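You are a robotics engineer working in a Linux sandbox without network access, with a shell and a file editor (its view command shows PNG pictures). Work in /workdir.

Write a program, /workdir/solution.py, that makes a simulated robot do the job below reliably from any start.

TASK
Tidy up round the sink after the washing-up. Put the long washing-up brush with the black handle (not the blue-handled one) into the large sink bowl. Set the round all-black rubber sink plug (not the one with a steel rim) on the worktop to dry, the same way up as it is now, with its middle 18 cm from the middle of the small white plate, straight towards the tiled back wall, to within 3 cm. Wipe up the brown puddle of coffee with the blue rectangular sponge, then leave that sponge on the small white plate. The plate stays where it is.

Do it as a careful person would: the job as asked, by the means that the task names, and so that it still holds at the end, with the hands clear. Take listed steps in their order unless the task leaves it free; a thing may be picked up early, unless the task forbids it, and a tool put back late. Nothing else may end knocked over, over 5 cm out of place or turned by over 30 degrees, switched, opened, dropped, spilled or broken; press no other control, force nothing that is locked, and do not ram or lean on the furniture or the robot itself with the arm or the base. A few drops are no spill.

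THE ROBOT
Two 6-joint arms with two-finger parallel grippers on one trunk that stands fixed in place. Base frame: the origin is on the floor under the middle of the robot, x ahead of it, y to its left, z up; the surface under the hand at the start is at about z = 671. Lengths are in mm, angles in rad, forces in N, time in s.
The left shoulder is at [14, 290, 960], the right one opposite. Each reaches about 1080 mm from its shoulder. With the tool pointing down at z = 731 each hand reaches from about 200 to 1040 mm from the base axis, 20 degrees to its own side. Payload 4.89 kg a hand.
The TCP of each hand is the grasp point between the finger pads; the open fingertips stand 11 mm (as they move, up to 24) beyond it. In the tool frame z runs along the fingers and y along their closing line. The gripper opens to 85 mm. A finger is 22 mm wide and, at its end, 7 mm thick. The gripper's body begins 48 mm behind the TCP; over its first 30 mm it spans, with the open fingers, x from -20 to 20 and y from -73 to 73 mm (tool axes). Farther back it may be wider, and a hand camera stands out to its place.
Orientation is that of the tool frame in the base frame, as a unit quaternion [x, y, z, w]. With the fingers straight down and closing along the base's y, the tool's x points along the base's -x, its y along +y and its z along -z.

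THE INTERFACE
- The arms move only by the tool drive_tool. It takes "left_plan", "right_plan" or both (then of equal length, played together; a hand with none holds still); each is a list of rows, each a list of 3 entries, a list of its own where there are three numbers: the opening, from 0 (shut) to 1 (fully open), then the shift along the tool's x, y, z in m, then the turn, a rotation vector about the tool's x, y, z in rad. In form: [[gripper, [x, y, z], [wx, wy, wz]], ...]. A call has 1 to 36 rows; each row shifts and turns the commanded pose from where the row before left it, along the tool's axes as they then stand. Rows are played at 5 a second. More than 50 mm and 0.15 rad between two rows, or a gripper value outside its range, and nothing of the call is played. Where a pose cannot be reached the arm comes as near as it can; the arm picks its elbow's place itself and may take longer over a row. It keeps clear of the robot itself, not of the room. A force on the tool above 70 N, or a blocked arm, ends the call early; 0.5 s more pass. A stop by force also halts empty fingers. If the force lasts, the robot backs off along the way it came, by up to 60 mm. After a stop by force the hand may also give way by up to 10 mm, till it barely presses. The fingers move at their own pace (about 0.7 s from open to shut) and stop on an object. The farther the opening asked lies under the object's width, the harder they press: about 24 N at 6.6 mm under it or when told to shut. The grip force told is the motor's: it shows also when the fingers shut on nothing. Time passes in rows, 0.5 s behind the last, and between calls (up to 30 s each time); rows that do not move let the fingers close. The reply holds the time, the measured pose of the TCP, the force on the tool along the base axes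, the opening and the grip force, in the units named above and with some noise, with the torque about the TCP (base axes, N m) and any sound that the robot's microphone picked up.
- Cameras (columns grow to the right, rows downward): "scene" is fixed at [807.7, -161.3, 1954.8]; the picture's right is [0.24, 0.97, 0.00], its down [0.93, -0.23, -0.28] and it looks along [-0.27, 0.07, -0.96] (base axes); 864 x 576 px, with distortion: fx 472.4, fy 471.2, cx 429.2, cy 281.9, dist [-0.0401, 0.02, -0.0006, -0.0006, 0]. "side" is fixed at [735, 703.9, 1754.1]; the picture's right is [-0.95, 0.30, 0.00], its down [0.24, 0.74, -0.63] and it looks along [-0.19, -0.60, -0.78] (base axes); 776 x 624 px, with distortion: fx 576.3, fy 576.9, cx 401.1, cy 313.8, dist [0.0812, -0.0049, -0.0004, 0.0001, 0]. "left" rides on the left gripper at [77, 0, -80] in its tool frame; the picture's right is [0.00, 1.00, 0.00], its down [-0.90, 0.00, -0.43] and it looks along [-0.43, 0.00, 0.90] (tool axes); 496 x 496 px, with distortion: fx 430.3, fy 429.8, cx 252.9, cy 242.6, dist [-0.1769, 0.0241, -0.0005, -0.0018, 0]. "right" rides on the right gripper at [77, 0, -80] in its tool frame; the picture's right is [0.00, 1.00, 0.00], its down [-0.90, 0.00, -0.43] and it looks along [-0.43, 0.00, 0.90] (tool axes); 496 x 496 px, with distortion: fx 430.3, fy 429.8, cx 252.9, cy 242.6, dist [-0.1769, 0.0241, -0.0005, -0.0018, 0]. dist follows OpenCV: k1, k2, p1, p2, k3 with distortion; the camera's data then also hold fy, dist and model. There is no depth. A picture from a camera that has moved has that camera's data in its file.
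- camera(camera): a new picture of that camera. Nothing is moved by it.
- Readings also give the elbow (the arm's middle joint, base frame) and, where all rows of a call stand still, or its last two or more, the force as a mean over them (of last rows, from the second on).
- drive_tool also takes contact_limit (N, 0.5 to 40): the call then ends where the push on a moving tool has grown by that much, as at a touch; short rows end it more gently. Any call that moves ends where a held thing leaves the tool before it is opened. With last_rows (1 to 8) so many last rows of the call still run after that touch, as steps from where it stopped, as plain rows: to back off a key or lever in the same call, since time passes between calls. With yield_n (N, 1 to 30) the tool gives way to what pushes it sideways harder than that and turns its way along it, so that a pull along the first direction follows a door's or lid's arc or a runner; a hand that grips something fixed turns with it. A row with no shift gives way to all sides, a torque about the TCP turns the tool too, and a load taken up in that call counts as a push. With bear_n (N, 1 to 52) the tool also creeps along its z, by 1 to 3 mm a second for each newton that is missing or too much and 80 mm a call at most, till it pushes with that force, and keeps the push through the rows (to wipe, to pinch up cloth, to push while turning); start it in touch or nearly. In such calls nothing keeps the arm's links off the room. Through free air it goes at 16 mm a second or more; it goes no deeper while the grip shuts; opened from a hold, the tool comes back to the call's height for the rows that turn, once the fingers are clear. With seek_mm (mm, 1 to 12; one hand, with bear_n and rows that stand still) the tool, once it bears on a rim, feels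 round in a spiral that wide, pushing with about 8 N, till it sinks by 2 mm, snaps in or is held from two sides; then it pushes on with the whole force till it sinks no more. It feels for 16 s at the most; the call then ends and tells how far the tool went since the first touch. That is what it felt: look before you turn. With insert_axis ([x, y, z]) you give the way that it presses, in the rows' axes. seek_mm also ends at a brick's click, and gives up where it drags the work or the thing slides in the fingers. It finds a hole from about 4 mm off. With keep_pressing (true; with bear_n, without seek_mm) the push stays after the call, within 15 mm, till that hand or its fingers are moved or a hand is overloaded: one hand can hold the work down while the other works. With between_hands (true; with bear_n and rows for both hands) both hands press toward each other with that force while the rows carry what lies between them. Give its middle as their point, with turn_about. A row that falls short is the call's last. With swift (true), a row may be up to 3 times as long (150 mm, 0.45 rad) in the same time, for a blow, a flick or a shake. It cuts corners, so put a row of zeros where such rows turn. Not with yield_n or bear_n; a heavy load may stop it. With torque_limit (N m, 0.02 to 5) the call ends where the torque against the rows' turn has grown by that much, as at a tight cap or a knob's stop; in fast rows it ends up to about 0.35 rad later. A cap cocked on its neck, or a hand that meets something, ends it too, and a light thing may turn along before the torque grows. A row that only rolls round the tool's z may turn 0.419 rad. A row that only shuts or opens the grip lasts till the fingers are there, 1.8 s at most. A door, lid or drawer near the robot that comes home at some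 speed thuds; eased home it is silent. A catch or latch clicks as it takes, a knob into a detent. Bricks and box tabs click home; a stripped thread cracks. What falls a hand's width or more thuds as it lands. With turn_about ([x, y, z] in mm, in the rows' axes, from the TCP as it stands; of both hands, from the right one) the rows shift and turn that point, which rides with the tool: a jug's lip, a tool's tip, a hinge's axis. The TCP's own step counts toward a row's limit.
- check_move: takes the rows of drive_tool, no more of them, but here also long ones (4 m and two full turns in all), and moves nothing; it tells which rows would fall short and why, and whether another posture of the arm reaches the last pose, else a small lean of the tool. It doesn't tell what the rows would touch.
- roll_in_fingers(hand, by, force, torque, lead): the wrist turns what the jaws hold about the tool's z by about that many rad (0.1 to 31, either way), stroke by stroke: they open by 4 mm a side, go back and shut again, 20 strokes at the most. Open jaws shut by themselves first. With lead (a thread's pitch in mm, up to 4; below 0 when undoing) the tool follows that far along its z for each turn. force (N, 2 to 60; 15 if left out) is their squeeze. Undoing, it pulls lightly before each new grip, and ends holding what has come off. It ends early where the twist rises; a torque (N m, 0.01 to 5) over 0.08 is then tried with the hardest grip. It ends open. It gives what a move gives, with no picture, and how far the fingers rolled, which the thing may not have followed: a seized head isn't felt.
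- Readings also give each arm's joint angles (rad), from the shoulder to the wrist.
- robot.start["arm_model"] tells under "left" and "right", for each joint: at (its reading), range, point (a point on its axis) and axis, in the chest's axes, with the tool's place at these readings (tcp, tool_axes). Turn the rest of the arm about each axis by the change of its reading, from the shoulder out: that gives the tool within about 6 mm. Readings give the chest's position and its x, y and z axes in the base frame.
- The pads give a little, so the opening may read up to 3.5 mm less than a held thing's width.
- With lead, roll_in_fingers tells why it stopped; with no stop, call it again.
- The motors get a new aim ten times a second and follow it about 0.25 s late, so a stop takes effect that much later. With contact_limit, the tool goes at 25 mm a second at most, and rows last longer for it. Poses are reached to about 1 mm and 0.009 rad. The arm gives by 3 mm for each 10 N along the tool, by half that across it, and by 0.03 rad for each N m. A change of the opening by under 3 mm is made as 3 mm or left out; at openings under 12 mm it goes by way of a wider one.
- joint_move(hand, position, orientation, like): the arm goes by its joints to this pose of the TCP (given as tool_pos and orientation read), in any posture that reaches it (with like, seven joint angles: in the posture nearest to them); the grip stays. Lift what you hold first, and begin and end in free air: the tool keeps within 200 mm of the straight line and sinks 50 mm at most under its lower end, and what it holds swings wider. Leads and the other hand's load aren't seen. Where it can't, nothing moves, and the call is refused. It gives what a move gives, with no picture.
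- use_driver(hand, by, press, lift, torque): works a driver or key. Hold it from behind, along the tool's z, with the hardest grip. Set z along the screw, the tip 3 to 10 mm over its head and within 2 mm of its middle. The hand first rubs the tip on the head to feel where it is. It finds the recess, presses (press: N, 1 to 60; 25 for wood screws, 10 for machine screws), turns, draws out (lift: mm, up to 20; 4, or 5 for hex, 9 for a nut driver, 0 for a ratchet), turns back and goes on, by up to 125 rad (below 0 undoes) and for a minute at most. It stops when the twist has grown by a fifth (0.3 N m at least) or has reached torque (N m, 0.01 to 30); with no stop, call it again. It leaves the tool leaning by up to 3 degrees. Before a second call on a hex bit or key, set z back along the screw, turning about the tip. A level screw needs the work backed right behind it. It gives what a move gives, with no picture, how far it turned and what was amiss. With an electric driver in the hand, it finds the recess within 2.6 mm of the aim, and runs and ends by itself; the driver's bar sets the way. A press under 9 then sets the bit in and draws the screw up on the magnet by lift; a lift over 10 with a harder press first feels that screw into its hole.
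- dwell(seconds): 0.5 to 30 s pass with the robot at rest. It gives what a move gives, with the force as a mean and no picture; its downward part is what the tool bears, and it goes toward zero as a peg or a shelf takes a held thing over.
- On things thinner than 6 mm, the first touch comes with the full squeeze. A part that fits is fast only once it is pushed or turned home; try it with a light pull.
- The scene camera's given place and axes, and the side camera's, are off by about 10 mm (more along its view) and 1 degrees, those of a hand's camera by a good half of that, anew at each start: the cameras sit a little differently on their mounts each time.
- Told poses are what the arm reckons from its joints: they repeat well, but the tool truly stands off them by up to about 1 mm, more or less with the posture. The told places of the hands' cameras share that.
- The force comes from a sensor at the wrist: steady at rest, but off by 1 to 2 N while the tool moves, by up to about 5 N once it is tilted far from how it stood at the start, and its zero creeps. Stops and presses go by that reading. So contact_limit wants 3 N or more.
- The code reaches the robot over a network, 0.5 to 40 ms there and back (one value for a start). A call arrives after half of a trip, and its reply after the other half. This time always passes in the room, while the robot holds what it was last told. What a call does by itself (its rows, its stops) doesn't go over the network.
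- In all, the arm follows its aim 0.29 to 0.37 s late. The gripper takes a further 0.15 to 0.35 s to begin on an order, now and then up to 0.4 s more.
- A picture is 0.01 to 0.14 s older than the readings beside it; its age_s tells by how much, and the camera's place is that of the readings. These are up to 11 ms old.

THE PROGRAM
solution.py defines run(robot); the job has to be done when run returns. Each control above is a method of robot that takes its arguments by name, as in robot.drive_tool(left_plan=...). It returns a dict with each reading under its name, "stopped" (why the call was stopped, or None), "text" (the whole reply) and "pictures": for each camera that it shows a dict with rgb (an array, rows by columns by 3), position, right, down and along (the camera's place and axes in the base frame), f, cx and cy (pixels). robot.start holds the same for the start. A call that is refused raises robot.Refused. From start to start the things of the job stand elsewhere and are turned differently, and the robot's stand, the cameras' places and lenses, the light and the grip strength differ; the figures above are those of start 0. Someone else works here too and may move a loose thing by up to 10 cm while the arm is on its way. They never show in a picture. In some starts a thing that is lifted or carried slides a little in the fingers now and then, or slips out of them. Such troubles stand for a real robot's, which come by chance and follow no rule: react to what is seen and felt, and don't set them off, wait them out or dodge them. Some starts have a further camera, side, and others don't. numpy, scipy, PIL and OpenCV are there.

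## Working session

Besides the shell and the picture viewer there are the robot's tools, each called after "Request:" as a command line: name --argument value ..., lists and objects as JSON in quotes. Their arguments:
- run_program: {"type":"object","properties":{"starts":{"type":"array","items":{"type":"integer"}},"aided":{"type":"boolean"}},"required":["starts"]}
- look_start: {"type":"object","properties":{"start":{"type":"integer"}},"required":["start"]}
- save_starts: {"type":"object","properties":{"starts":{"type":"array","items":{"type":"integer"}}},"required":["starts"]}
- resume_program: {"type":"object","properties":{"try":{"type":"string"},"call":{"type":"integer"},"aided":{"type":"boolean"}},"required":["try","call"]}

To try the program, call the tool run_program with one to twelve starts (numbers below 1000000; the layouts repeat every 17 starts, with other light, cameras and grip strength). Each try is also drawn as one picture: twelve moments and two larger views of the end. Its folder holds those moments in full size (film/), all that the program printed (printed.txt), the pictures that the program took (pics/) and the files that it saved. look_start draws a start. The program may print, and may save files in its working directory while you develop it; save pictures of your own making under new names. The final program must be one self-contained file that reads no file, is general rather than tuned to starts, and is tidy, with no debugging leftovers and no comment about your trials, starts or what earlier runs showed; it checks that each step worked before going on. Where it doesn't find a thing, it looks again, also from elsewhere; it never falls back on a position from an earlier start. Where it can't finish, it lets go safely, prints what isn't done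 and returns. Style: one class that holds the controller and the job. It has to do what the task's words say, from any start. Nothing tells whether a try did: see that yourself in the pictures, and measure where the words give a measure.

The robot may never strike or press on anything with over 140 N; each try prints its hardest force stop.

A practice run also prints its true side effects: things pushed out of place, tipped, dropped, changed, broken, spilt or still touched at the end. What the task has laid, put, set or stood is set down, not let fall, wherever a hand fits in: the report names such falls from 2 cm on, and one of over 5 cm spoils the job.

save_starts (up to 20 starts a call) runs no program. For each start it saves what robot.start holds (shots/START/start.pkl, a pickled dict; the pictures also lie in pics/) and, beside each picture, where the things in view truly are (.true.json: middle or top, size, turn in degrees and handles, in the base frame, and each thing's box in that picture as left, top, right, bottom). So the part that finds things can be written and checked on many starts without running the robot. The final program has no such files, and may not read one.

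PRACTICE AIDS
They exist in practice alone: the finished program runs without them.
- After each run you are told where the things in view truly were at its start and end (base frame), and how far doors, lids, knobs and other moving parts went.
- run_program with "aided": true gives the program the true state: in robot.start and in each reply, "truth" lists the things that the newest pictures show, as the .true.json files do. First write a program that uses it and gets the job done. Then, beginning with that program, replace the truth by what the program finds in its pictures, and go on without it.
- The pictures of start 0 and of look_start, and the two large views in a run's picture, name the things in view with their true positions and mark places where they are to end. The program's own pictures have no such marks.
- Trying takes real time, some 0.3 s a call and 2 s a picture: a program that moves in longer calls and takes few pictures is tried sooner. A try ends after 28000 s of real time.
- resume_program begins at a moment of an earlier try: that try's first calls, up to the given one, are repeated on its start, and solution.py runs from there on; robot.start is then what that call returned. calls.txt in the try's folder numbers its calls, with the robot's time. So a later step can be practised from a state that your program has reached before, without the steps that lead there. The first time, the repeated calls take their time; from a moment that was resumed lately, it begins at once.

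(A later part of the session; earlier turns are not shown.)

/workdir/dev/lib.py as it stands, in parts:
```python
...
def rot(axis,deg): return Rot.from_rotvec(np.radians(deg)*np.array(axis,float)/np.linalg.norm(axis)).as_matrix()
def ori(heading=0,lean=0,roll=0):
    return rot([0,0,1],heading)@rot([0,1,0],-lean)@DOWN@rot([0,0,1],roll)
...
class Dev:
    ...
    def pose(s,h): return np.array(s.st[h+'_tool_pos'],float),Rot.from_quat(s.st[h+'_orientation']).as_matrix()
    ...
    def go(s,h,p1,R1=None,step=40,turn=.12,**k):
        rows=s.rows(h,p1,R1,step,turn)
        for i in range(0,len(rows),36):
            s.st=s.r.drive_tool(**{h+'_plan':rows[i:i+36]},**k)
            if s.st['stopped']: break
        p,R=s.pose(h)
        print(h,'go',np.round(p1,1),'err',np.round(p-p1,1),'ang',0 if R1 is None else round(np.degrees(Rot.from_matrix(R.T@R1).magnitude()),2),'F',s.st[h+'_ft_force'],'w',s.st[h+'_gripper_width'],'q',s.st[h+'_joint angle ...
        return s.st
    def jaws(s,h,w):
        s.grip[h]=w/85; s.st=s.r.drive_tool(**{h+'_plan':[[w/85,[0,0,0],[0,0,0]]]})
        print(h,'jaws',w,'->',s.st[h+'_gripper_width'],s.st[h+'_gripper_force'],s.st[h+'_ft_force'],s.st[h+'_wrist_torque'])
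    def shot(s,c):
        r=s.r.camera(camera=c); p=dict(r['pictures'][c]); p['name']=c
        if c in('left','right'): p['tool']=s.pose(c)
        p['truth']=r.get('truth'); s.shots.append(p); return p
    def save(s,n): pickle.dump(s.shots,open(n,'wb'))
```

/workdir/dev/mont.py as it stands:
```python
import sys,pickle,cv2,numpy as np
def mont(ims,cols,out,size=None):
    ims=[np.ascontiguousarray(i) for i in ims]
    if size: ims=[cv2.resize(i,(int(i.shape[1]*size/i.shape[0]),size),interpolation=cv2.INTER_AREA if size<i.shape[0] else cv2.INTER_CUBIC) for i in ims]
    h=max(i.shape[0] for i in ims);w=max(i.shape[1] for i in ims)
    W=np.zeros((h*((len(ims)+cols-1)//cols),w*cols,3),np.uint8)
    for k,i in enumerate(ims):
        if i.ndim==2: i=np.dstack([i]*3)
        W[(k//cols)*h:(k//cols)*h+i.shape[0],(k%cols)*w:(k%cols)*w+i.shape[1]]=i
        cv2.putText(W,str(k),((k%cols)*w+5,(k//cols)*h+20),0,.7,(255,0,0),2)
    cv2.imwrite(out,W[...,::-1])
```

Request:
run_program --starts '[0]'

```text
start 0: the program ran to its end; ended at 48 s after 47 calls; force stops 0; side effects: none; picture: runs/003_start0/film.png
truly, at the start (base frame, mm): dish brush middle [883.0, -188.0, 937.0], turned -90.0 degrees; large sink bowl top [550.0, -316.0, 667.0], turned -90.0 degrees; rubber stopper middle [895.0, -389.0, 924.0], turned -90.0 degrees; left worktop top [550.0, 320.0, 910.0], turned -90.0 degrees; blue sponge middle [380.0, 0.0, 923.0]; side plate top [451.0, 221.0, 916.0], turned -90.0 degrees; side plate middle [451.0, 221.0, 920.0], turned -90.0 degrees; tap spout middle [765.0, -542.0, 1259.0], turned to 0.0 degrees (shut -42.0, open 42.0); lid middle [814.0, -36.0, 1039.0], turned -50.0 degrees
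truly, at the end (base frame, mm): dish brush middle [563.0, -313.0, 691.0], turned 85.0 degrees; large sink bowl top [550.0, -316.0, 667.0], turned -90.0 degrees; rubber stopper middle [895.0, -389.0, 924.0], turned -90.0 degrees; left worktop top [550.0, 320.0, 910.0], turned -90.0 degrees; blue sponge middle [380.0, 0.0, 923.0]; side plate top [451.0, 221.0, 916.0], turned -90.0 degrees; lid middle [814.0, -36.0, 1038.0], turned -50.0 degrees; rinse aid bottle middle [814.0, -36.0, 976.0], turned -50.0 degrees; straw brush middle [907.0, -176.0, 913.0], turned -87.0 degrees; tap spout middle [765.0, -542.0, 1259.0], turned to 0.0 degrees (shut -42.0, open 42.0); brush dish middle [872.0, -69.0, 922.0], turned -90.0 degrees; side plate middle [451.0, 221.0, 920.0], turned -90.0 degrees; pan brush middle [924.0, -120.0, 922.0], turned -89.0 degrees; tap lever middle [844.0, -594.0, 1027.0], turned to 0.0 degrees (shut 0.0, open 28.0); tap heat control middle [846.0, -588.0, 997.0], turned to 0.0 degrees (shut 0.0, open 60.0)
truly, parts that move: tap spout turns from -42 (shut) to 42 (open) degrees: 0 at the start, 0 to 0 on the way, 0 at the end; tap lever turns from 0 (shut) to 28 (open) degrees: 0 at the start, 0 to 0 on the way, 0 at the end; tap heat control turns from 0 (shut) to 60 (open) degrees: 0 at the start, 0 to 0 on the way, 0 at the end
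 15.9 pics []
right jaws 0 -> 12.4 23.9 [-0.5, -1.0, 1.2] [0.03, -0.06, 0.09]
right go [ 865.5 -190.   986. ] err [0.  0.6 0.3] ang 0.18 F [0.2, -1.0, -0.6] w 12.4 q [0.093, 0.667, 0.0, 1.241, 2.334, 1.484, -1.691] stop None t 18.8 pics []
right go [ 833.5 -245.  1016. ] err [ 0.7 -0.9 -0.2] ang 0.55 F [-0.1, -0.2, -1.1] w 12.4 q [0.012, 0.539, 0.0, 1.368, 2.321, 1.445, -1.772] stop None t 20.3 pics []
right go [ 640 -280 1020] err [-0.7  0.5 -1.6] ang 0.3 F [0.1, -1.1, 0.0] w 12.4 q [-0.052, 0.089, 0.0, 1.976, 2.48, 1.417, -1.822] stop None t 22.4 pics []
right go [ 600 -270 1000] err [0.3 0.7 0.5] ang 0.35 F [2.7, -1.1, 0.5] w 12.4 q [0.185, 0.14, 0.0, 1.929, 2.332, 1.93, -0.571] stop None t 25.2 pics []
right go [ 600 -270 1000] err [ 0.3  0.3 -0.5] ang 0.45 F [2.4, 0.4, 0.7] w 12.4 q [0.194, 0.323, 0.0, 1.569, 1.686, 1.955, 0.572] stop None t 27.6 pics []
right go [ 600 -270 1000] err [-0.3 -0.3  0.1] ang 0.55 F [-0.3, 0.8, -0.3] w 12.4 q [0.068, 0.426, 0.0, 1.367, 1.365, 1.658, 1.478] stop None t 30.1 pics []
right go [ 570 -310  850] err [-0.5 -0.2  0.3] ang 0.22 F [0.2, 1.0, 0.3] w 12.1 q [0.003, 0.483, 0.0, 1.702, 1.759, 1.679, 1.408] stop None t 31.7 pics []
right go [ 570 -310  730] err [-0.1 -0.1 -0.1] ang 0.36 F [-0.1, 1.3, -0.1] w 12.1 q [0.003, 0.679, 0.0, 1.765, 2.018, 1.679, 1.407] stop None t 33.8 pics []
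right go [ 570 -310  680] err [ 0.4  0.7 20.9] ang 0.42 F [-0.3, 0.9, -0.3] w 12.1 q [0.007, 0.735, 0.0, 1.763, 2.07, 1.681, 1.421] stop stopped in row 2 (right hand): the force on the tool changed by as much as was asked; the commanded pose now lies on the row's line, as far along as the tool got t 36.0 pics []
right jaws 45 -> 45.2 0.1 [-0.6, 1.0, 0.4] [-0.13, -0.11, 0.07]
right go [ 600 -290  850] err [-1.3  0.3  0.9] ang 0.45 F [-0.4, 1.2, -0.1] w 44.8 q [0.037, 0.548, 0.0, 1.593, 1.717, 1.669, 1.447] stop None t 39.0 pics []
right go [ 600 -250 1050] err [ 0.9 -0.7 -0.7] ang 0.38 F [-0.2, 0.3, 0.2] w 44.8 q [0.093, 0.421, 0.0, 1.246, 1.237, 1.635, 1.491] stop None t 41.0 pics []
right go [ 600 -250 1100] err [-0.1  0.3  0.6] ang 0.29 F [1.0, 0.2, 0.4] w 45.2 q [0.136, 0.197, 0.0, 1.454, 1.585, 1.733, 0.4] stop None t 43.7 pics []
right go [ 600 -250 1100] err [ 0.4 -0.5 -1. ] ang 0.4 F [0.8, -0.3, 0.4] w 44.8 q [0.126, 0.108, 0.0, 1.604, 1.812, 1.709, -0.67] stop None t 46.2 pics []
right go [ 600 -250 1100] err [0.1 1.1 0.1] ang 0.26 F [0.4, -0.5, -0.3] w 44.8 q [0.068, 0.14, 0.0, 1.531, 1.674, 1.571, 0.07] stop None t 48.3 pics []
```

```bash
cd /workdir; head -12 runs/003_start0/printed.txt | cut -c1-200; python3 - <<'E'
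import sys; sys.path.insert(0,'dev')
from mont import *
S=pickle.load(open('runs/003_start0/shots.pkl','rb'))
print([p['name'] for p in S])
R=[p['rgb'] for p in S if p['name']=='right']
mont([R[i] for i in (0,1,2,3,5,6,8,10,11,13,14,15)],4,'dev/z.png',420)
mont([p['rgb'][:450,80:620] for p in S if p['name']=='side'],3,'dev/z2.png')
E
```

```text
left go [ 400  400 1250] err [ 0.2  0.1 -0.1] ang 0.26 F [-0.3, -0.6, -0.1] w 85.1 q [-0.349, -0.372, 0.0, 1.588, 1.216, 1.567, -0.349] stop None t 2.1 pics []
right go [ 680 -230 1120] err [0.  0.3 0.4] ang 0.29 F [-0.1, -0.5, 0.7] w 85.1 q [0.096, 0.251, 0.0, 1.395, 1.813, 1.588, 0.093] stop None t 4.0 pics []
right go [ 800 -200 1150] err [-0.8 -0.2  1. ] ang 0.2 F [-0.5, 0.4, 0.5] w 85.1 q [0.113, 0.733, 0.0, 0.534, 1.271, 1.569, 0.112] stop None t 5.5 pics []
[[ 0.23731327 -0.88407346  0.40261214]
 [-0.97089854 -0.20210482  0.12848992]
 [-0.03222468 -0.4213879  -0.90630779]]
right go [ 790 -210 1100] err [ 0.3  0.  -0.6] ang 0.15 F [0.2, -0.8, 0.6] w 85.1 q [0.072, 0.407, 0.0, 1.353, 2.185, 1.473, -1.71] stop None t 9.4 pics []
right go [ 837.3 -201.6 1027.6] err [ 0.5 -0.  -0.1] ang 0.11 F [0.1, -0.7, -0.1] w 85.1 q [0.079, 0.562, 0.0, 1.302, 2.29, 1.477, -1.702] stop None t 10.7 pics []
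right jaws 40 -> 39.6 0.1 [0.1, -0.8, 0.3] [0.09, 0.02, 0.06]
right go [ 855.4 -195.8  986.8] err [-0.3  0.2  0.8] ang 0.11 F [-0.5, -0.2, 0.2] w 40.0 q [0.086, 0.637, 0.0, 1.288, 2.351, 1.48, -1.696] stop None t 13.3 pics []
right go [ 873.5 -190.   946. ] err [-0.2  0.2 -0.8] ang 0.11 F [-0.3, -0.8, 0.6] w 40.0 q [0.091, 0.721, 0.0, 1.26, 2.407, 1.482, -1.691] stop None t 15.9 pics []
right jaws 0 -> 12.4 23.9 [-0.5, -1.0, 1.2] [0.03, -0.06, 0.09]
['right', 'right', 'right', 'right', 'right', 'right', 'side', 'scene', 'right', 'right', 'right', 'side', 'right', 'side', 'right', 'side', 'right', 'side', 'right', 'right', 'right', 'scene', 'right']
```

View /workdir/dev/z.png

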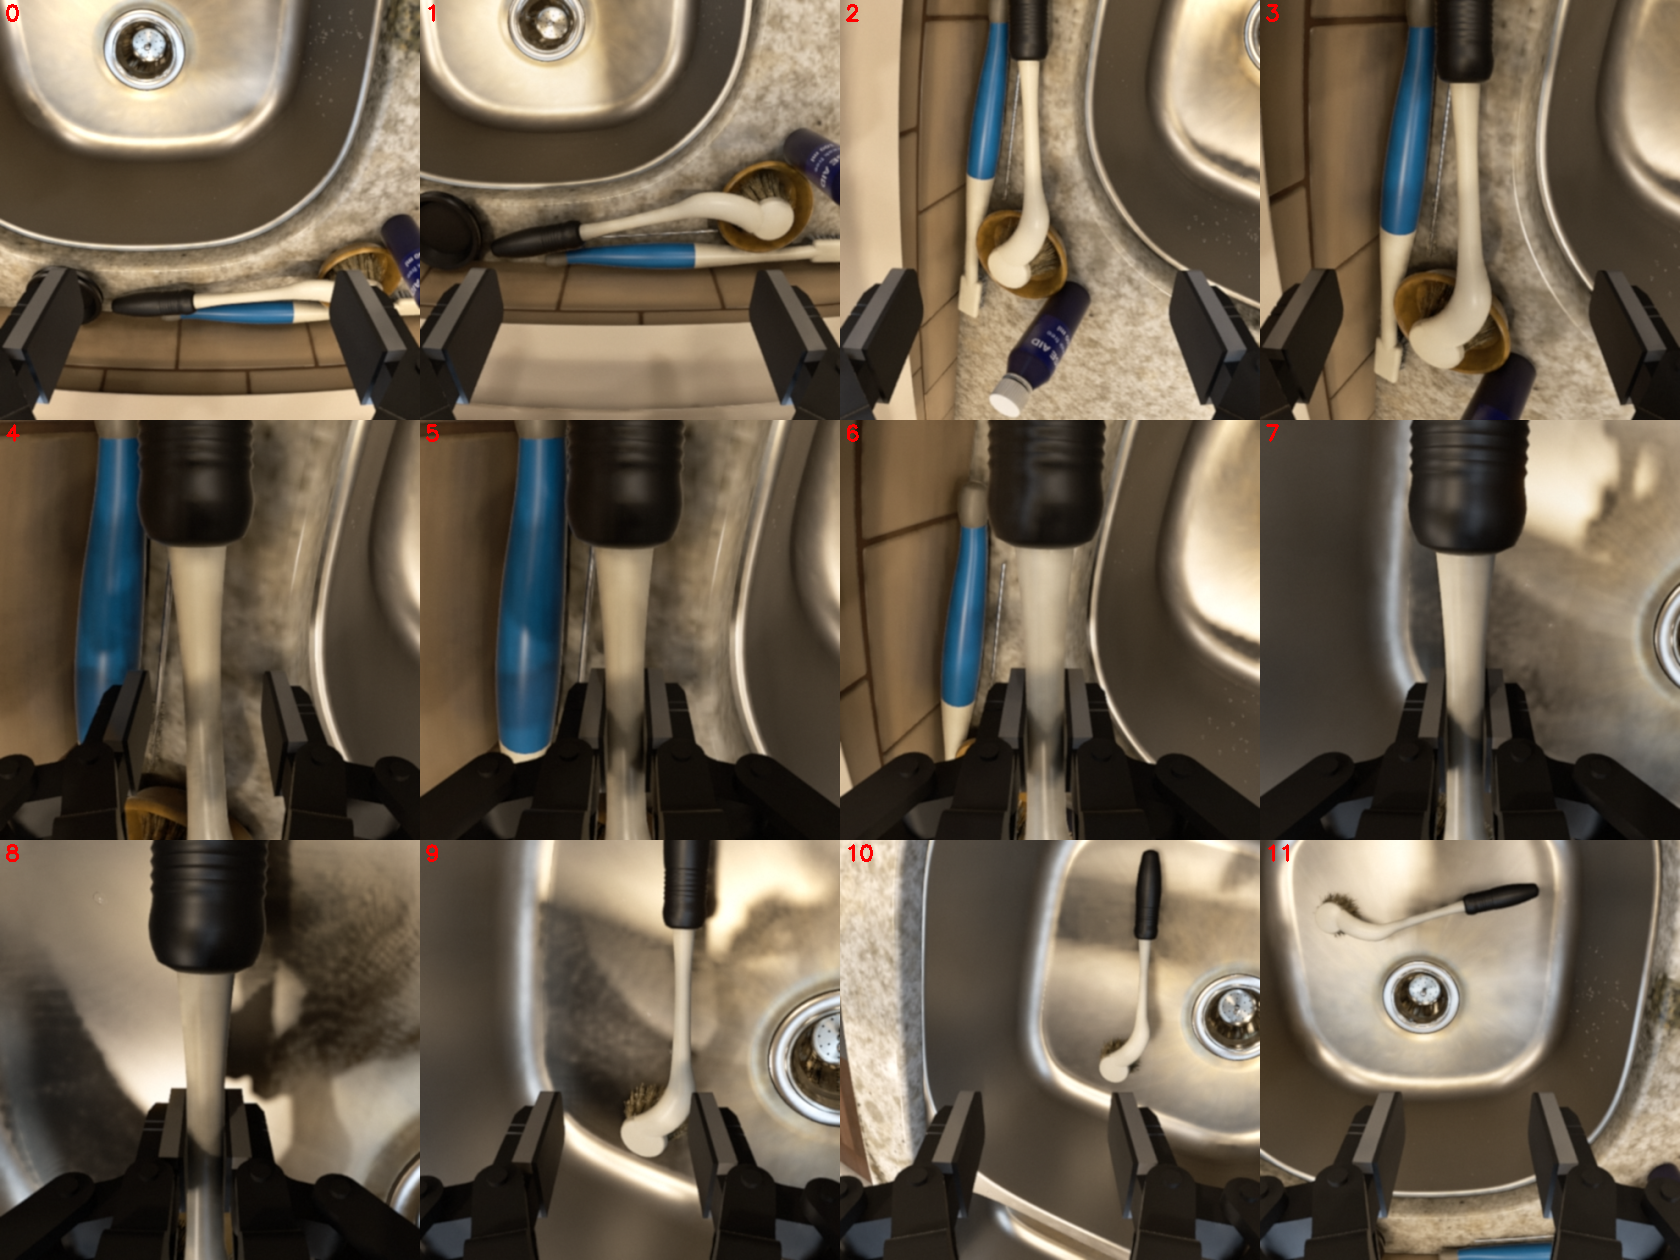

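View /workdir/dev/z2.png

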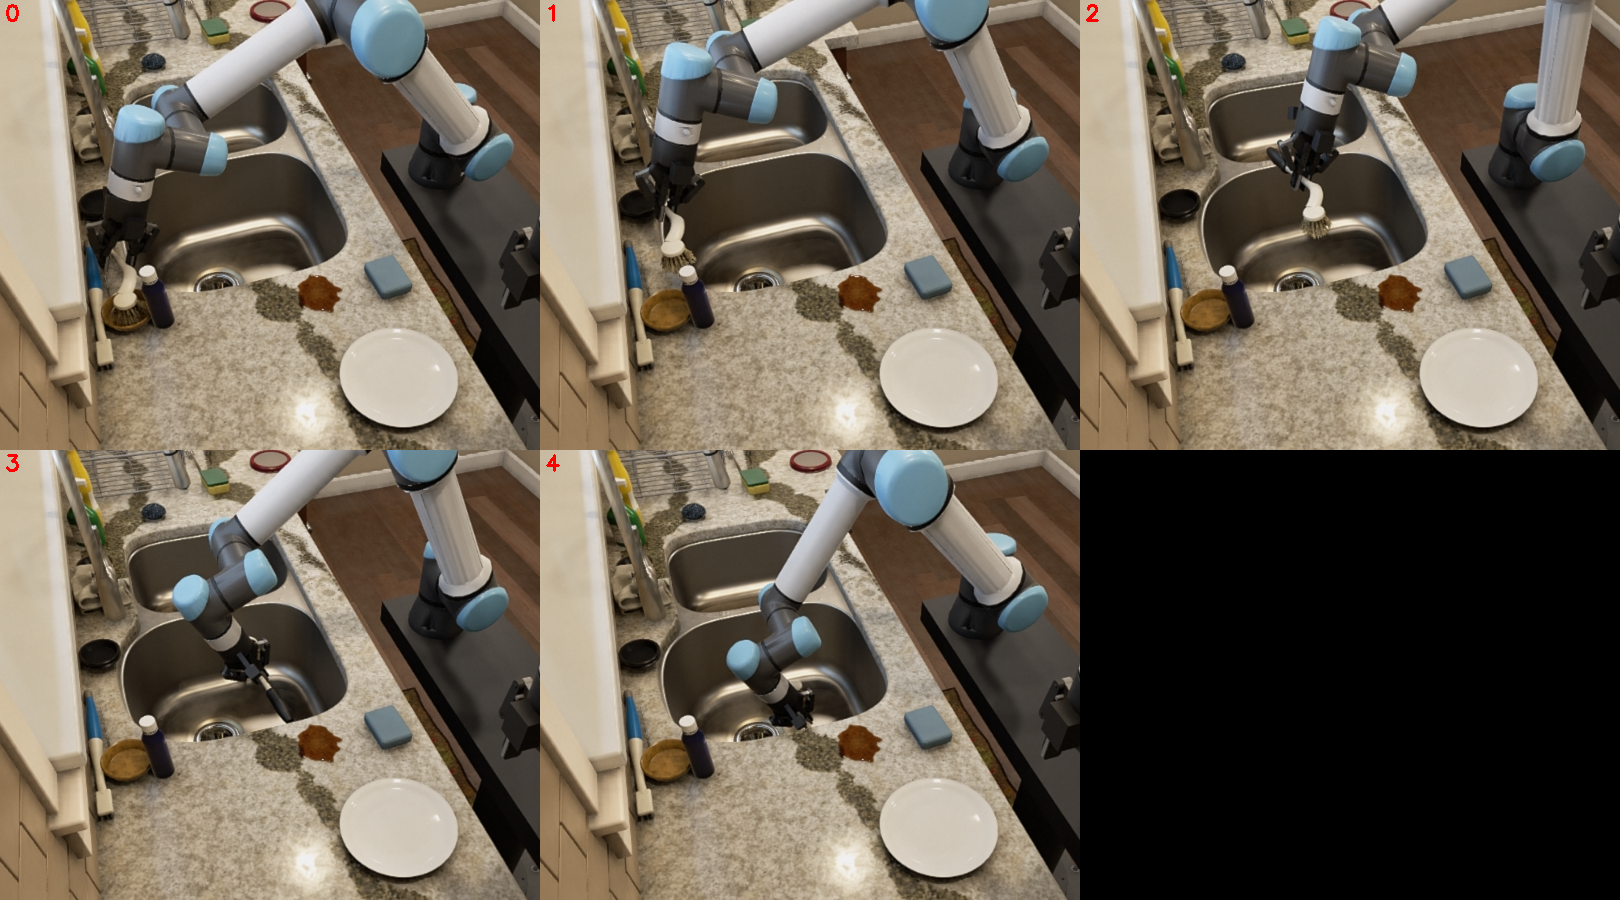

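```bash
cd /workdir; cat > dev/explore3.py <<'E'
def run(robot):
    d=Dev(robot)
    c=np.array([895,-389,930.]);R=ori(-50,35); g=c-40*R[:,1]
    d.go('right',[700,-260,1100],R); d.shot('right')
    d.go('right',g-R[:,2]*130,R); d.shot('right')
    d.go('right',g-R[:,2]*70,R); d.shot('right')
    d.jaws('right',36)
    d.go('right',g-R[:,2]*35,R); d.shot('right')
    d.go('right',g,R,contact_limit=5); d.shot('right'); d.shot('side')
    d.jaws('right',0); d.shot('right')
    d.go('right',g+[-8,5,30],R,step=15); d.shot('right')
    d.go('right',[740,-220,990],R,step=30); d.shot('right'); d.shot('side')
    R=ori(20,35); t=np.array([660,40,930.])-40*R[:,1]
    d.go('right',t+[0,0,50],R,step=30); d.shot('right'); d.shot('side')
    d.go('right',t+[0,0,-8],R,step=30,contact_limit=3); d.shot('right')
    d.jaws('right',30); d.shot('right')
    d.go('right',t-R[:,2]*40+[0,0,40],R); d.shot('right')
    d.go('right',[500,-300,1150],ori()); d.shot('right')
    d.go('left',[650,60,1100],ori()); d.shot('left')
    R=ori(); g=np.array([660,40,930.])+40*R[:,1]
    d.jaws('left',36)
    d.go('left',g+[0,0,60],R); d.shot('left')
    d.go('left',g,R,contact_limit=5); d.shot('left')
    d.jaws('left',0); d.shot('left')
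    d.go('left',g+[0,0,40],R,step=15); d.shot('left')
    t=np.array([631,221,930.])+40*R[:,1]
    d.go('left',t+[0,0,40],R); d.go('left',t+[0,0,-8],R,contact_limit=3); d.shot('left')
    d.jaws('left',30)
    d.go('left',t+[0,0,120],R); d.shot('left')
    d.jaws('left',85)
    d.go('left',[480,0,1130],ori()); d.shot('left')
    R=ori(-86); g=np.array([380,0,932.])
    d.go('left',g+[0,0,100],R); d.shot('left')
    d.go('left',g,R,contact_limit=5); d.shot('left')
    for w in(58,54,50,46): d.jaws('left',w)
    d.shot('left')
    d.go('left',g+[0,0,40],R,step=15); d.shot('left')
    d.go('left',[440,10,970],R); d.shot('scene')
    d.go('left',[440,10,920],R,contact_limit=4); d.shot('left'); print(d.st['text'])
    z=d.pose('left')[0][2]
    d.go('left',[600,10,z],R,step=15,bear_n=6); print(d.st['text']); d.shot('left'); d.shot('scene')
    d.go('left',[600,10,z+60],R); d.go('left',[600,100,z+160],R); d.shot('left'); d.shot('scene')
    d.save('shots.pkl')
E
cat dev/lib.py dev/explore3.py > solution.py
```

```text
(no output)
```

Request:
resume_program --try "003_start0" --call 46

```text
start 0: the program ran to its end; ended at 121 s after 72 calls; force stops 0; side effects: blue sponge is still touched; picture: runs/004_start0/film.png
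truly, at the start (base frame, mm): dish brush middle [883.0, -188.0, 937.0], turned -90.0 degrees; large sink bowl top [550.0, -316.0, 667.0], turned -90.0 degrees; rubber stopper middle [895.0, -389.0, 924.0], turned -90.0 degrees; left worktop top [550.0, 320.0, 910.0], turned -90.0 degrees; blue sponge middle [380.0, 0.0, 923.0]; side plate top [451.0, 221.0, 916.0], turned -90.0 degrees; side plate middle [451.0, 221.0, 920.0], turned -90.0 degrees; tap spout middle [765.0, -542.0, 1259.0], turned to 0.0 degrees (shut -42.0, open 42.0); lid middle [814.0, -36.0, 1039.0], turned -50.0 degrees
truly, at the end (base frame, mm): dish brush middle [563.0, -313.0, 691.0], turned 85.0 degrees; large sink bowl top [550.0, -316.0, 667.0], turned -90.0 degrees; rubber stopper middle [630.0, 226.0, 924.0], turned -22.0 degrees; left worktop top [550.0, 320.0, 910.0], turned -90.0 degrees; blue sponge middle [600.0, 100.0, 1080.0]; side plate top [451.0, 221.0, 916.0], turned -90.0 degrees; lid middle [814.0, -36.0, 1038.0], turned -50.0 degrees; side plate middle [451.0, 221.0, 920.0], turned -90.0 degrees; rinse aid bottle middle [814.0, -36.0, 976.0], turned -50.0 degrees; brush dish middle [872.0, -69.0, 922.0], turned -90.0 degrees; tap spout middle [765.0, -542.0, 1259.0], turned to 0.0 degrees (shut -42.0, open 42.0); pan brush middle [924.0, -120.0, 922.0], turned -89.0 degrees; straw brush middle [907.0, -176.0, 913.0], turned -87.0 degrees
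truly, parts that move: tap spout turns from -42 (shut) to 42 (open) degrees: 0 at the start, 0 to 0 on the way, 0 at the end; tap lever turns from 0 (shut) to 28 (open) degrees: 0 at the start, 0 to 0 on the way, 0 at the end; tap heat control turns from 0 (shut) to 60 (open) degrees: 0 at the start, 0 to 0 on the way, 0 at the end; second drawer slides from 0 (shut) to 477 (open) mm: 0 at the start, 0 to 0 on the way, 0 at the end
.5, -0.4, 1.4] w 47.5 q [0.581, 0.246, 0.0, 1.85, 2.096, 1.573, -0.92] stop stopped in row 2 (left hand): the force on the tool changed by as much as was asked; the commanded pose now lies on the row's line, as far along as the tool got t 115.2 pics []
clock: 115.2
left_tool_pos: [440.8, 10.7, 933.6]
left_orientation: [0.682, 0.731, 0.001, 0.001]
left_ft_force: [-0.5, -0.4, 1.4]
left_wrist_torque: [0.05, -0.03, 0.01]
left_gripper_width: 47.5
left_gripper_force: 5.2
left_joint angles: [0.581, 0.246, 0.0, 1.85, 2.096, 1.573, -0.92]
left_elbow: [143.1, 357.0, 1372.0]
right_tool_pos: [499.2, -300.3, 1150.0]
right_orientation: [-0.002, 1.0, 0.0, 0.001]
right_ft_force: [0.2, 0.0, -0.4]
right_wrist_torque: [0.01, 0.02, 0.02]
right_gripper_width: 30.4
right_gripper_force: 0.1
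right_joint angles: [-0.033, -0.136, 0.0, 1.679, 1.546, 1.571, -0.037]
right_elbow: [3.0, -411.2, 1381.1]
left joints allow a turn about the tool's z of: [2.094, -3.84]
chest position: [-0.1, 0.2, 960.0]
chest axes: [[1.0, 0.0, 0.0], [0.0, 1.0, 0.0], [0.0, 0.0, 1.0]]
stopped in row 2 (left hand): the force on the tool changed by as much as was asked; the commanded pose now lies on the row's line, as far along as the tool got
left go [600.   10.  933.6] err [-2.1 -0.3 -2.3] ang 0.16 F [-4.3, -0.8, 5.5] w 47.5 q [0.452, 0.504, 0.0, 1.484, 1.986, 1.571, -1.049] stop None t 118.2 pics []
clock: 118.2
left_tool_pos: [597.9, 9.7, 931.3]
left_orientation: [0.682, 0.731, -0.001, -0.001]
left_ft_force: [-4.3, -0.8, 5.5]
left_wrist_torque: [0.04, -0.1, 0.01]
left_gripper_width: 47.5
left_gripper_force: 5.8
left_joint angles: [0.452, 0.504, 0.0, 1.484, 1.986, 1.571, -1.049]
left_elbow: [242.2, 324.0, 1332.0]
right_tool_pos: [498.9, -300.3, 1150.1]
right_orientation: [-0.002, 1.0, 0.0, 0.002]
right_ft_force: [0.1, 0.2, -0.5]
right_wrist_torque: [-0.03, 0.01, 0.01]
right_gripper_width: 30.4
right_gripper_force: 0.0
right_joint angles: [-0.033, -0.136, 0.0, 1.679, 1.546, 1.571, -0.037]
right_elbow: [3.0, -411.2, 1381.1]
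left joints allow a turn about the tool's z of: [1.92, -4.014]
chest position: [-0.2, 0.2, 960.0]
chest axes: [[1.0, 0.0, 0.0002], [0.0, 1.0, 0.0], [-0.0002, 0.0, 1.0]]
left go [600.   10.  993.6] err [ 1.1 -0.2 -2.4] ang 0.16 F [-0.6, -0.3, -0.2] w 47.2 q [0.45, 0.459, 0.0, 1.389, 1.85, 1.573, -1.051] stop None t 119.3 pics []
left go [ 600.   100.  1093.6] err [-0.2  0.1  0.3] ang 0.12 F [-0.3, -0.1, -0.5] w 47.2 q [0.319, 0.29, 0.0, 1.361, 1.653, 1.571, -1.182] stop None t 120.8 pics []
```

```bash
cd /workdir; grep -E "^(left|right) (go|jaws)" runs/004_start0/printed.txt | sed -e 's/ q \[[^]]*\]//' -e 's/pics \[\]//' | cut -c1-125 | grep -E "jaws|stopped"; python3 - <<'E'
import sys; sys.path.insert(0,'dev')
from mont import *
S=pickle.load(open('runs/004_start0/shots.pkl','rb'))
R=[p['rgb'] for p in S if p['name']=='right']; L=[p['rgb'] for p in S if p['name']=='left']
print(len(R),len(L))
mont([R[i] for i in (0,1,2,4,5,6,7,9,11)]+[L[i] for i in (0,1,2,4,6,7,8,9,10,12,13)],5,'dev/z.png',380)
mont([p['rgb'][150:400,330:630] for p in S if p['name']=='scene']+[L[-1]],4,'dev/z2.png',400)
E
```

```text
right jaws 36 -> 36.0 0.0 [2.6, -0.3, 1.3] [0.13, 0.41, -0.14]
right go [ 864.4 -414.7  930. ] err [-9.4 10.8 20.7] ang 0.19 F [2.8, -1.2, 2.7] w 36.0 stop stopped in row 1 (right hand): t
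right jaws 0 -> 13.7 23.8 [2.7, -2.2, 5.1] [0.27, 0.24, -0.21]
right go [673.7   2.4 922. ] err [-0.2  0.1 43.3] ang 0.44 F [-0.3, -0.5, -1.0] w 10.4 stop stopped in row 2 (right hand): th
right jaws 30 -> 30.4 0.0 [-0.4, -0.9, 0.1] [0.09, -0.04, 0.07]
left jaws 36 -> 36.0 0.1 [-0.6, 0.0, 0.3] [-0.02, -0.07, 0.01]
left go [660.  80. 930.] err [ 0.5 -0.4 17.6] ang 0.11 F [-0.3, -1.3, 1.1] w 36.4 stop stopped in row 2 (left hand): the forc
left jaws 0 -> 13.7 24.1 [0.8, -1.4, 5.4] [-0.18, 0.01, 0.09]
left go [631. 261. 922.] err [-0.5 -0.1 33.4] ang 0.43 F [-0.6, -0.3, -0.7] w 12.1 stop stopped in row 1 (left hand): the for
left jaws 30 -> 30.4 0.1 [-0.5, -0.5, 0.1] [0.07, -0.05, 0.01]
left jaws 85 -> 85.1 0.1 [-0.6, -0.6, -0.6] [0.08, -0.09, -0.01]
left jaws 58 -> 58.9 3.0 [-0.6, -0.1, 2.0] [0.0, -0.09, 0.01]
left jaws 54 -> 54.7 4.4 [-0.8, -0.6, 2.1] [0.07, -0.12, 0.02]
left jaws 50 -> 51.7 5.2 [-0.9, -0.5, 2.9] [0.06, -0.13, 0.02]
left jaws 46 -> 48.1 5.0 [-1.0, -0.6, 2.6] [0.07, -0.15, 0.01]
left go [440  10 920] err [ 0.8  0.7 13.6] ang 0.16 F [-0.5, -0.4, 1.4] w 47.5 stop stopped in row 2 (left hand): the force o
13 15
```

View /workdir/dev/z.png

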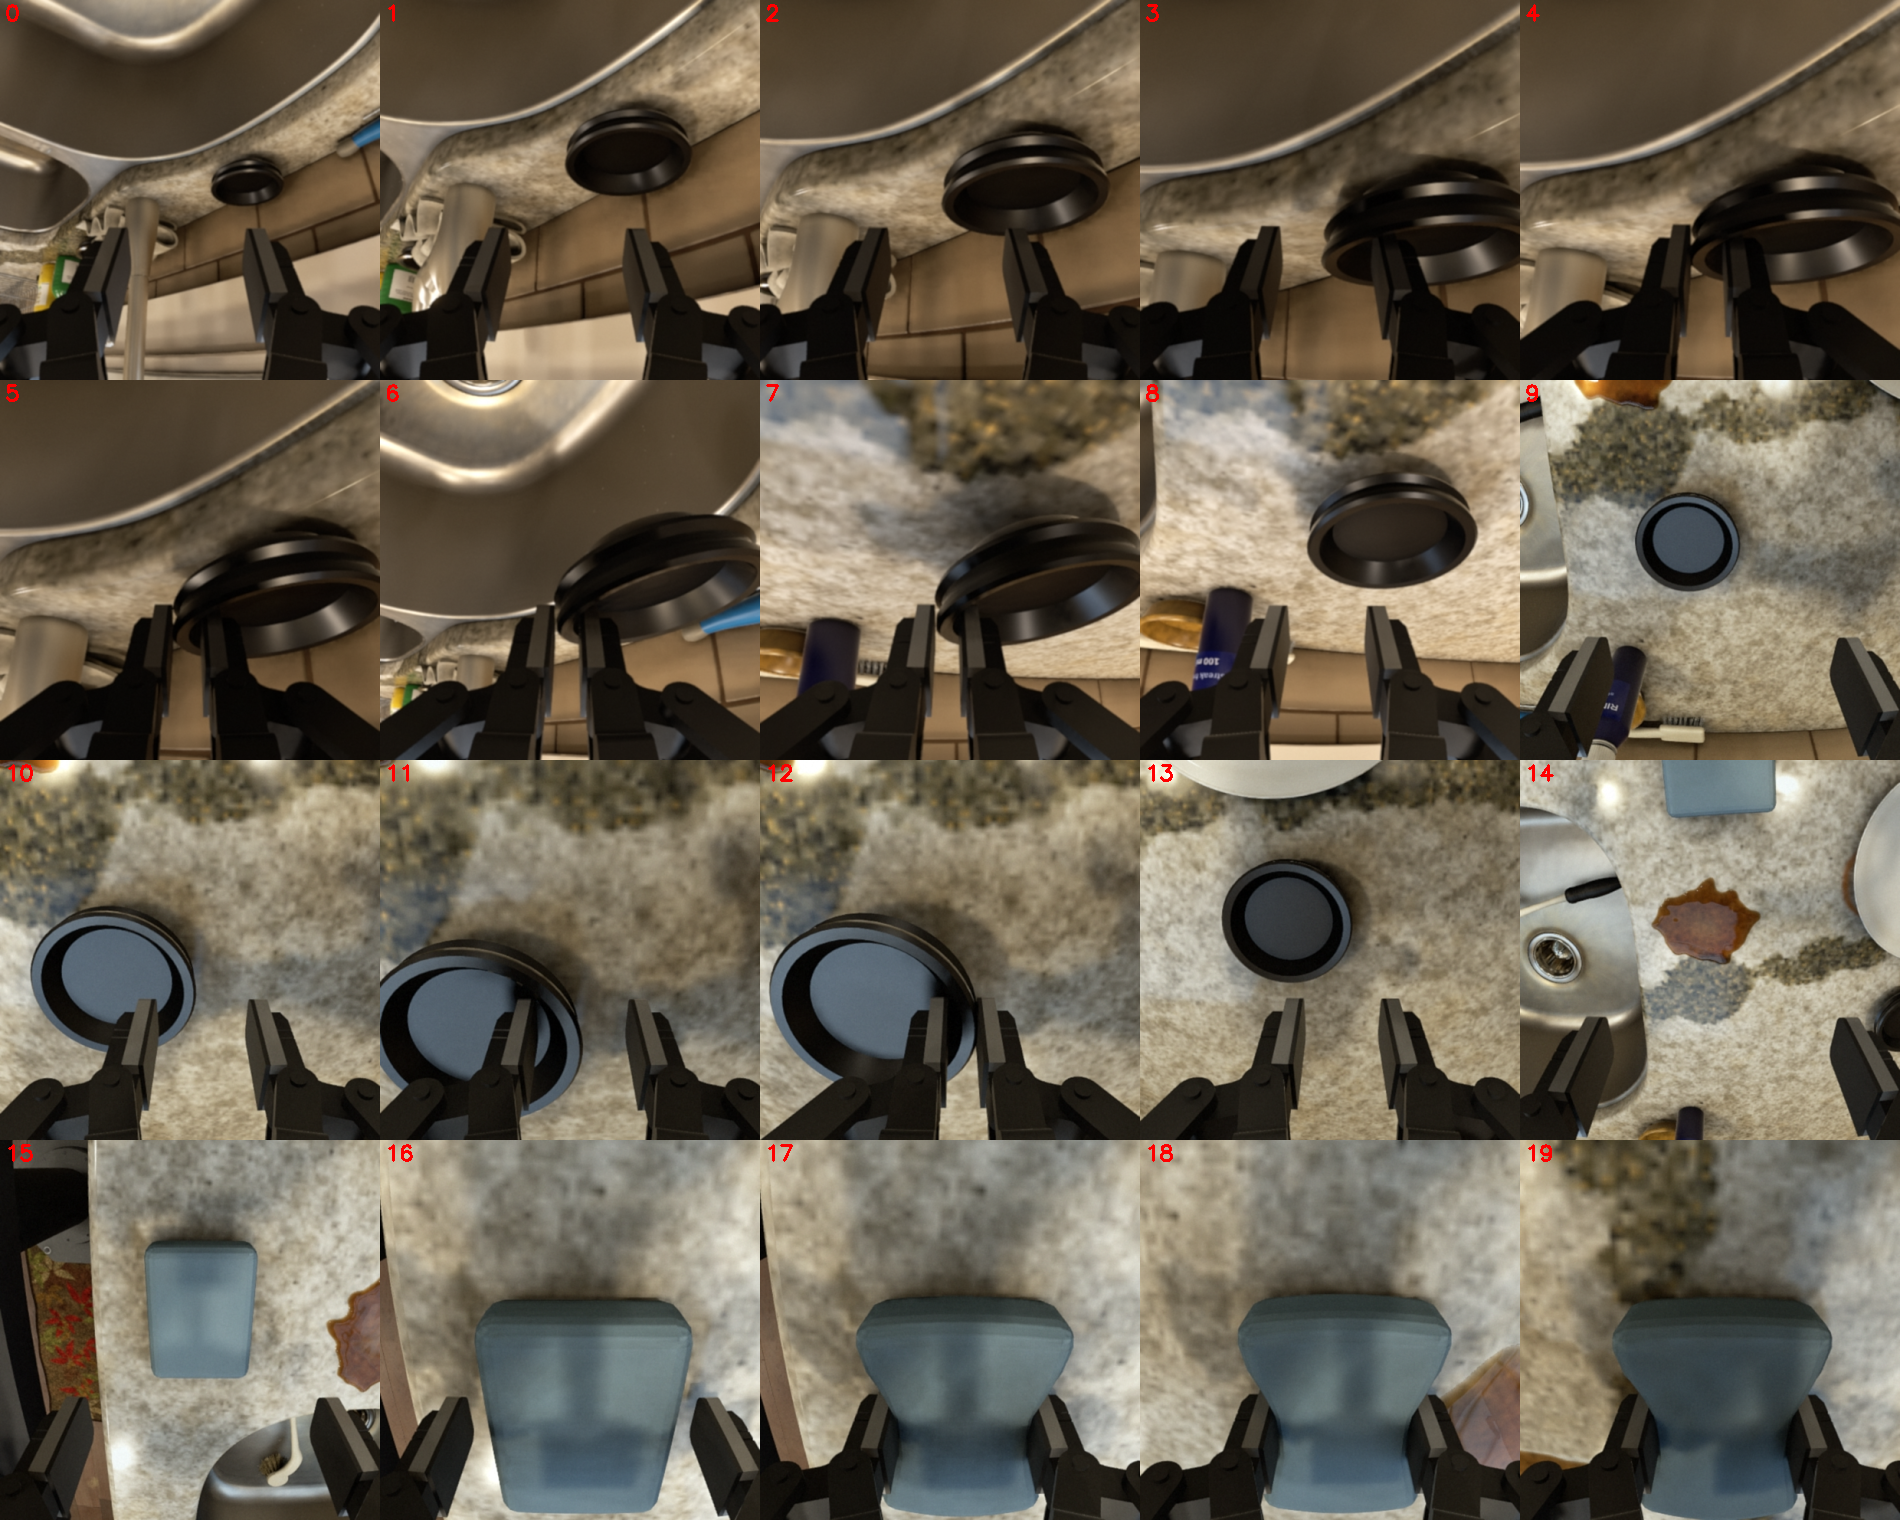

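View /workdir/dev/z2.png

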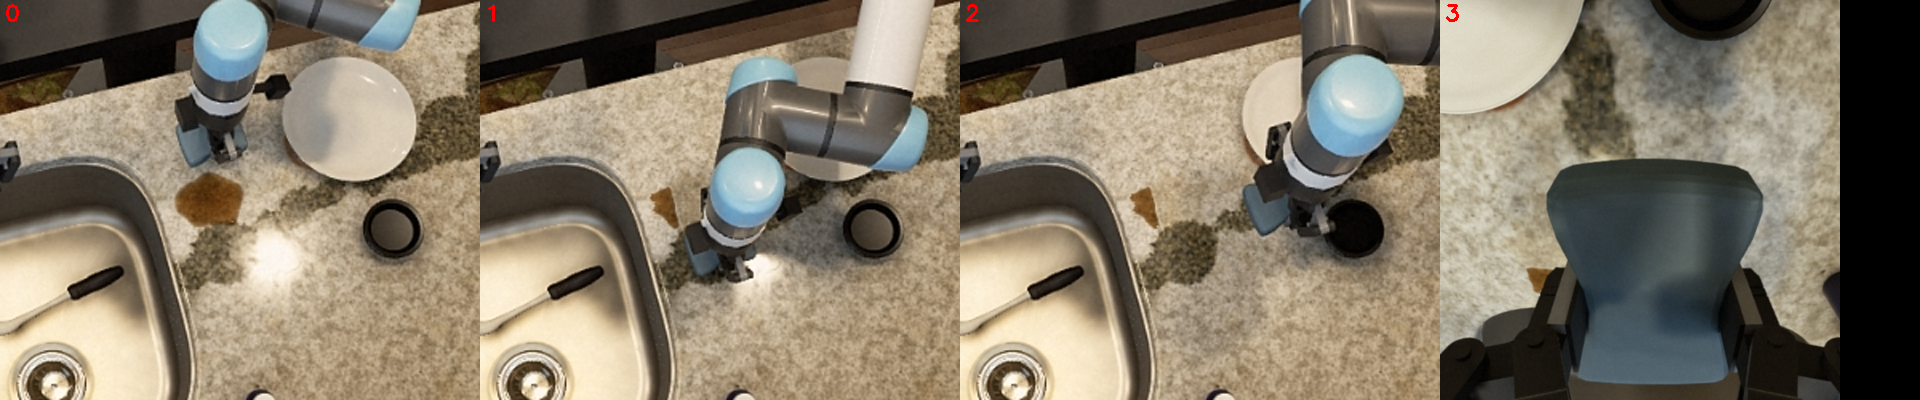

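```bash
cd /workdir; cat runs/004_start0/calls.txt | sed -n '1p;46,82p' | tr '\n' ';'; grep -E "^(left|right) (go|jaws)" runs/004_start0/printed.txt | sed -e 's/ q \[[^]]*\]//' -e 's/pics \[\]//' | cut -c1-110 | sed -n '6,12p;15,22p'
cat > dev/explore4.py <<'E'
def run(robot):
    d=Dev(robot)
    def where():
        p=d.shot('left'); t=[t for t in p['truth'] if t['name']=='rubber stopper']
        if not t: t=[t for t in robot.camera(camera='side')['truth'] if t['name']=='rubber stopper']
        print('   PLUG',t[0]['centre'],t[0]['tilt'],t[0]['foot_top_z'],'w',d.st['left_gripper_width'],'tcp',d.st['left_tool_pos']); return np.array(t[0]['centre'])
    d.go('left',[620,60,1100],ori(-30,0,90))
    for lean,rad,back in((0,37,1),(12,37,1),(22,37,1),(32,37,1),(22,37,4)):
        c=where(); R=ori(-30,lean,90); h=rot([0,0,1],-30)[:,0]
        rim=np.r_[c[:2],932]-rad*h
        d.jaws('left',30)
        d.go('left',rim-R[:,2]*60,R); d.go('left',rim-R[:,2]*32,R)
        d.go('left',rim,R,contact_limit=3,step=3)
        p,_=d.pose('left'); print('LEAN',lean,'touch',(p-rim).round(1)); p=p-R[:,2]*back
        d.go('left',p,R); d.jaws('left',0); where()
        d.go('left',p+[0,0,30],R,step=10); where()
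        for k in range(2): d.go('left',p+[-50,50,30],R,step=50); d.go('left',p+[0,0,30],R,step=50)
        where(); d.st=robot.dwell(seconds=10); where()
        d.go('left',p+[0,0,-5],R,contact_limit=3,step=3); where()
        d.jaws('left',28); where()
        d.go('left',d.pose('left')[0]-R[:,2]*80,R)
    d.save('shots.pkl')
E
cat dev/lib.py dev/explore4.py > solution.py
```

```text
1 2.1 s drive_tool;46 48.3 s drive_tool;47 50.7 s drive_tool;48 50.8 s camera;49 52.5 s drive_tool;50 52.5 s camera;51 53.6 s drive_tool;52 53.6 s camera;53 54.9 s drive_tool;54 55.8 s drive_tool;55 55.8 s camera;56 57.1 s drive_tool;57 57.2 s camera;58 57.2 s camera;59 58.7 s drive_tool;60 58.7 s camera;61 59.6 s drive_tool;62 59.6 s camera;63 61.9 s drive_tool;64 61.9 s camera;65 62.0 s camera;66 65.0 s drive_tool;67 65.0 s camera;68 65.0 s camera;69 66.7 s drive_tool;70 66.7 s camera;71 68.2 s drive_tool;72 68.2 s camera;73 69.3 s drive_tool;74 69.3 s camera;75 72.0 s drive_tool;76 72.0 s camera;77 76.0 s drive_tool;78 76.0 s camera;79 78.6 s drive_tool;80 79.9 s drive_tool;81 79.9 s camera;82 82.6 s drive_tool;right go [ 864.4 -414.7  930. ] err [-9.4 10.8 20.7] ang 0.19 F [2.8, -1.2, 2.7] w 36.0 stop stopped in row 1 
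right jaws 0 -> 13.7 23.8 [2.7, -2.2, 5.1] [0.27, 0.24, -0.21]
right go [ 856.4 -409.7  960. ] err [-0.1  1.  -1.7] ang 0.34 F [3.2, -0.6, 2.0] w 12.1 stop None t 59.6 
right go [ 740 -220  990] err [-0.1 -0.2 -0.6] ang 0.46 F [3.0, -1.4, 0.6] w 10.4 stop None t 61.9 
right go [673.7   2.4 980. ] err [-0.4  0.4  2.3] ang 0.5 F [-0.2, -1.3, -0.5] w 10.4 stop None t 65.0 
right go [673.7   2.4 922. ] err [-0.2  0.1 43.3] ang 0.44 F [-0.3, -0.5, -1.0] w 10.4 stop stopped in row 2 (
right jaws 30 -> 30.4 0.0 [-0.4, -0.9, 0.1] [0.09, -0.04, 0.07]
left go [ 650   60 1100] err [-0.1  1.1  1. ] ang 0.0 F [-1.1, -0.4, 0.1] w 85.1 stop None t 76.0 
left jaws 36 -> 36.0 0.1 [-0.6, 0.0, 0.3] [-0.02, -0.07, 0.01]
left go [660.  80. 990.] err [0.1 0.5 1. ] ang 0.0 F [-1.0, -0.6, 0.2] w 36.0 stop None t 79.9 
left go [660.  80. 930.] err [ 0.5 -0.4 17.6] ang 0.11 F [-0.3, -1.3, 1.1] w 36.4 stop stopped in row 2 (left 
left jaws 0 -> 13.7 24.1 [0.8, -1.4, 5.4] [-0.18, 0.01, 0.09]
left go [660.  80. 970.] err [-0.2  0.5 -3.6] ang 0.8 F [-0.7, -0.8, -0.8] w 12.1 stop None t 85.1 
left go [631. 261. 970.] err [-0.8 -0.7  0. ] ang 0.43 F [-0.5, -0.8, -0.9] w 12.1 stop None t 86.8 
left go [631. 261. 922.] err [-0.5 -0.1 33.4] ang 0.43 F [-0.6, -0.3, -0.7] w 12.1 stop stopped in row 1 (left
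```

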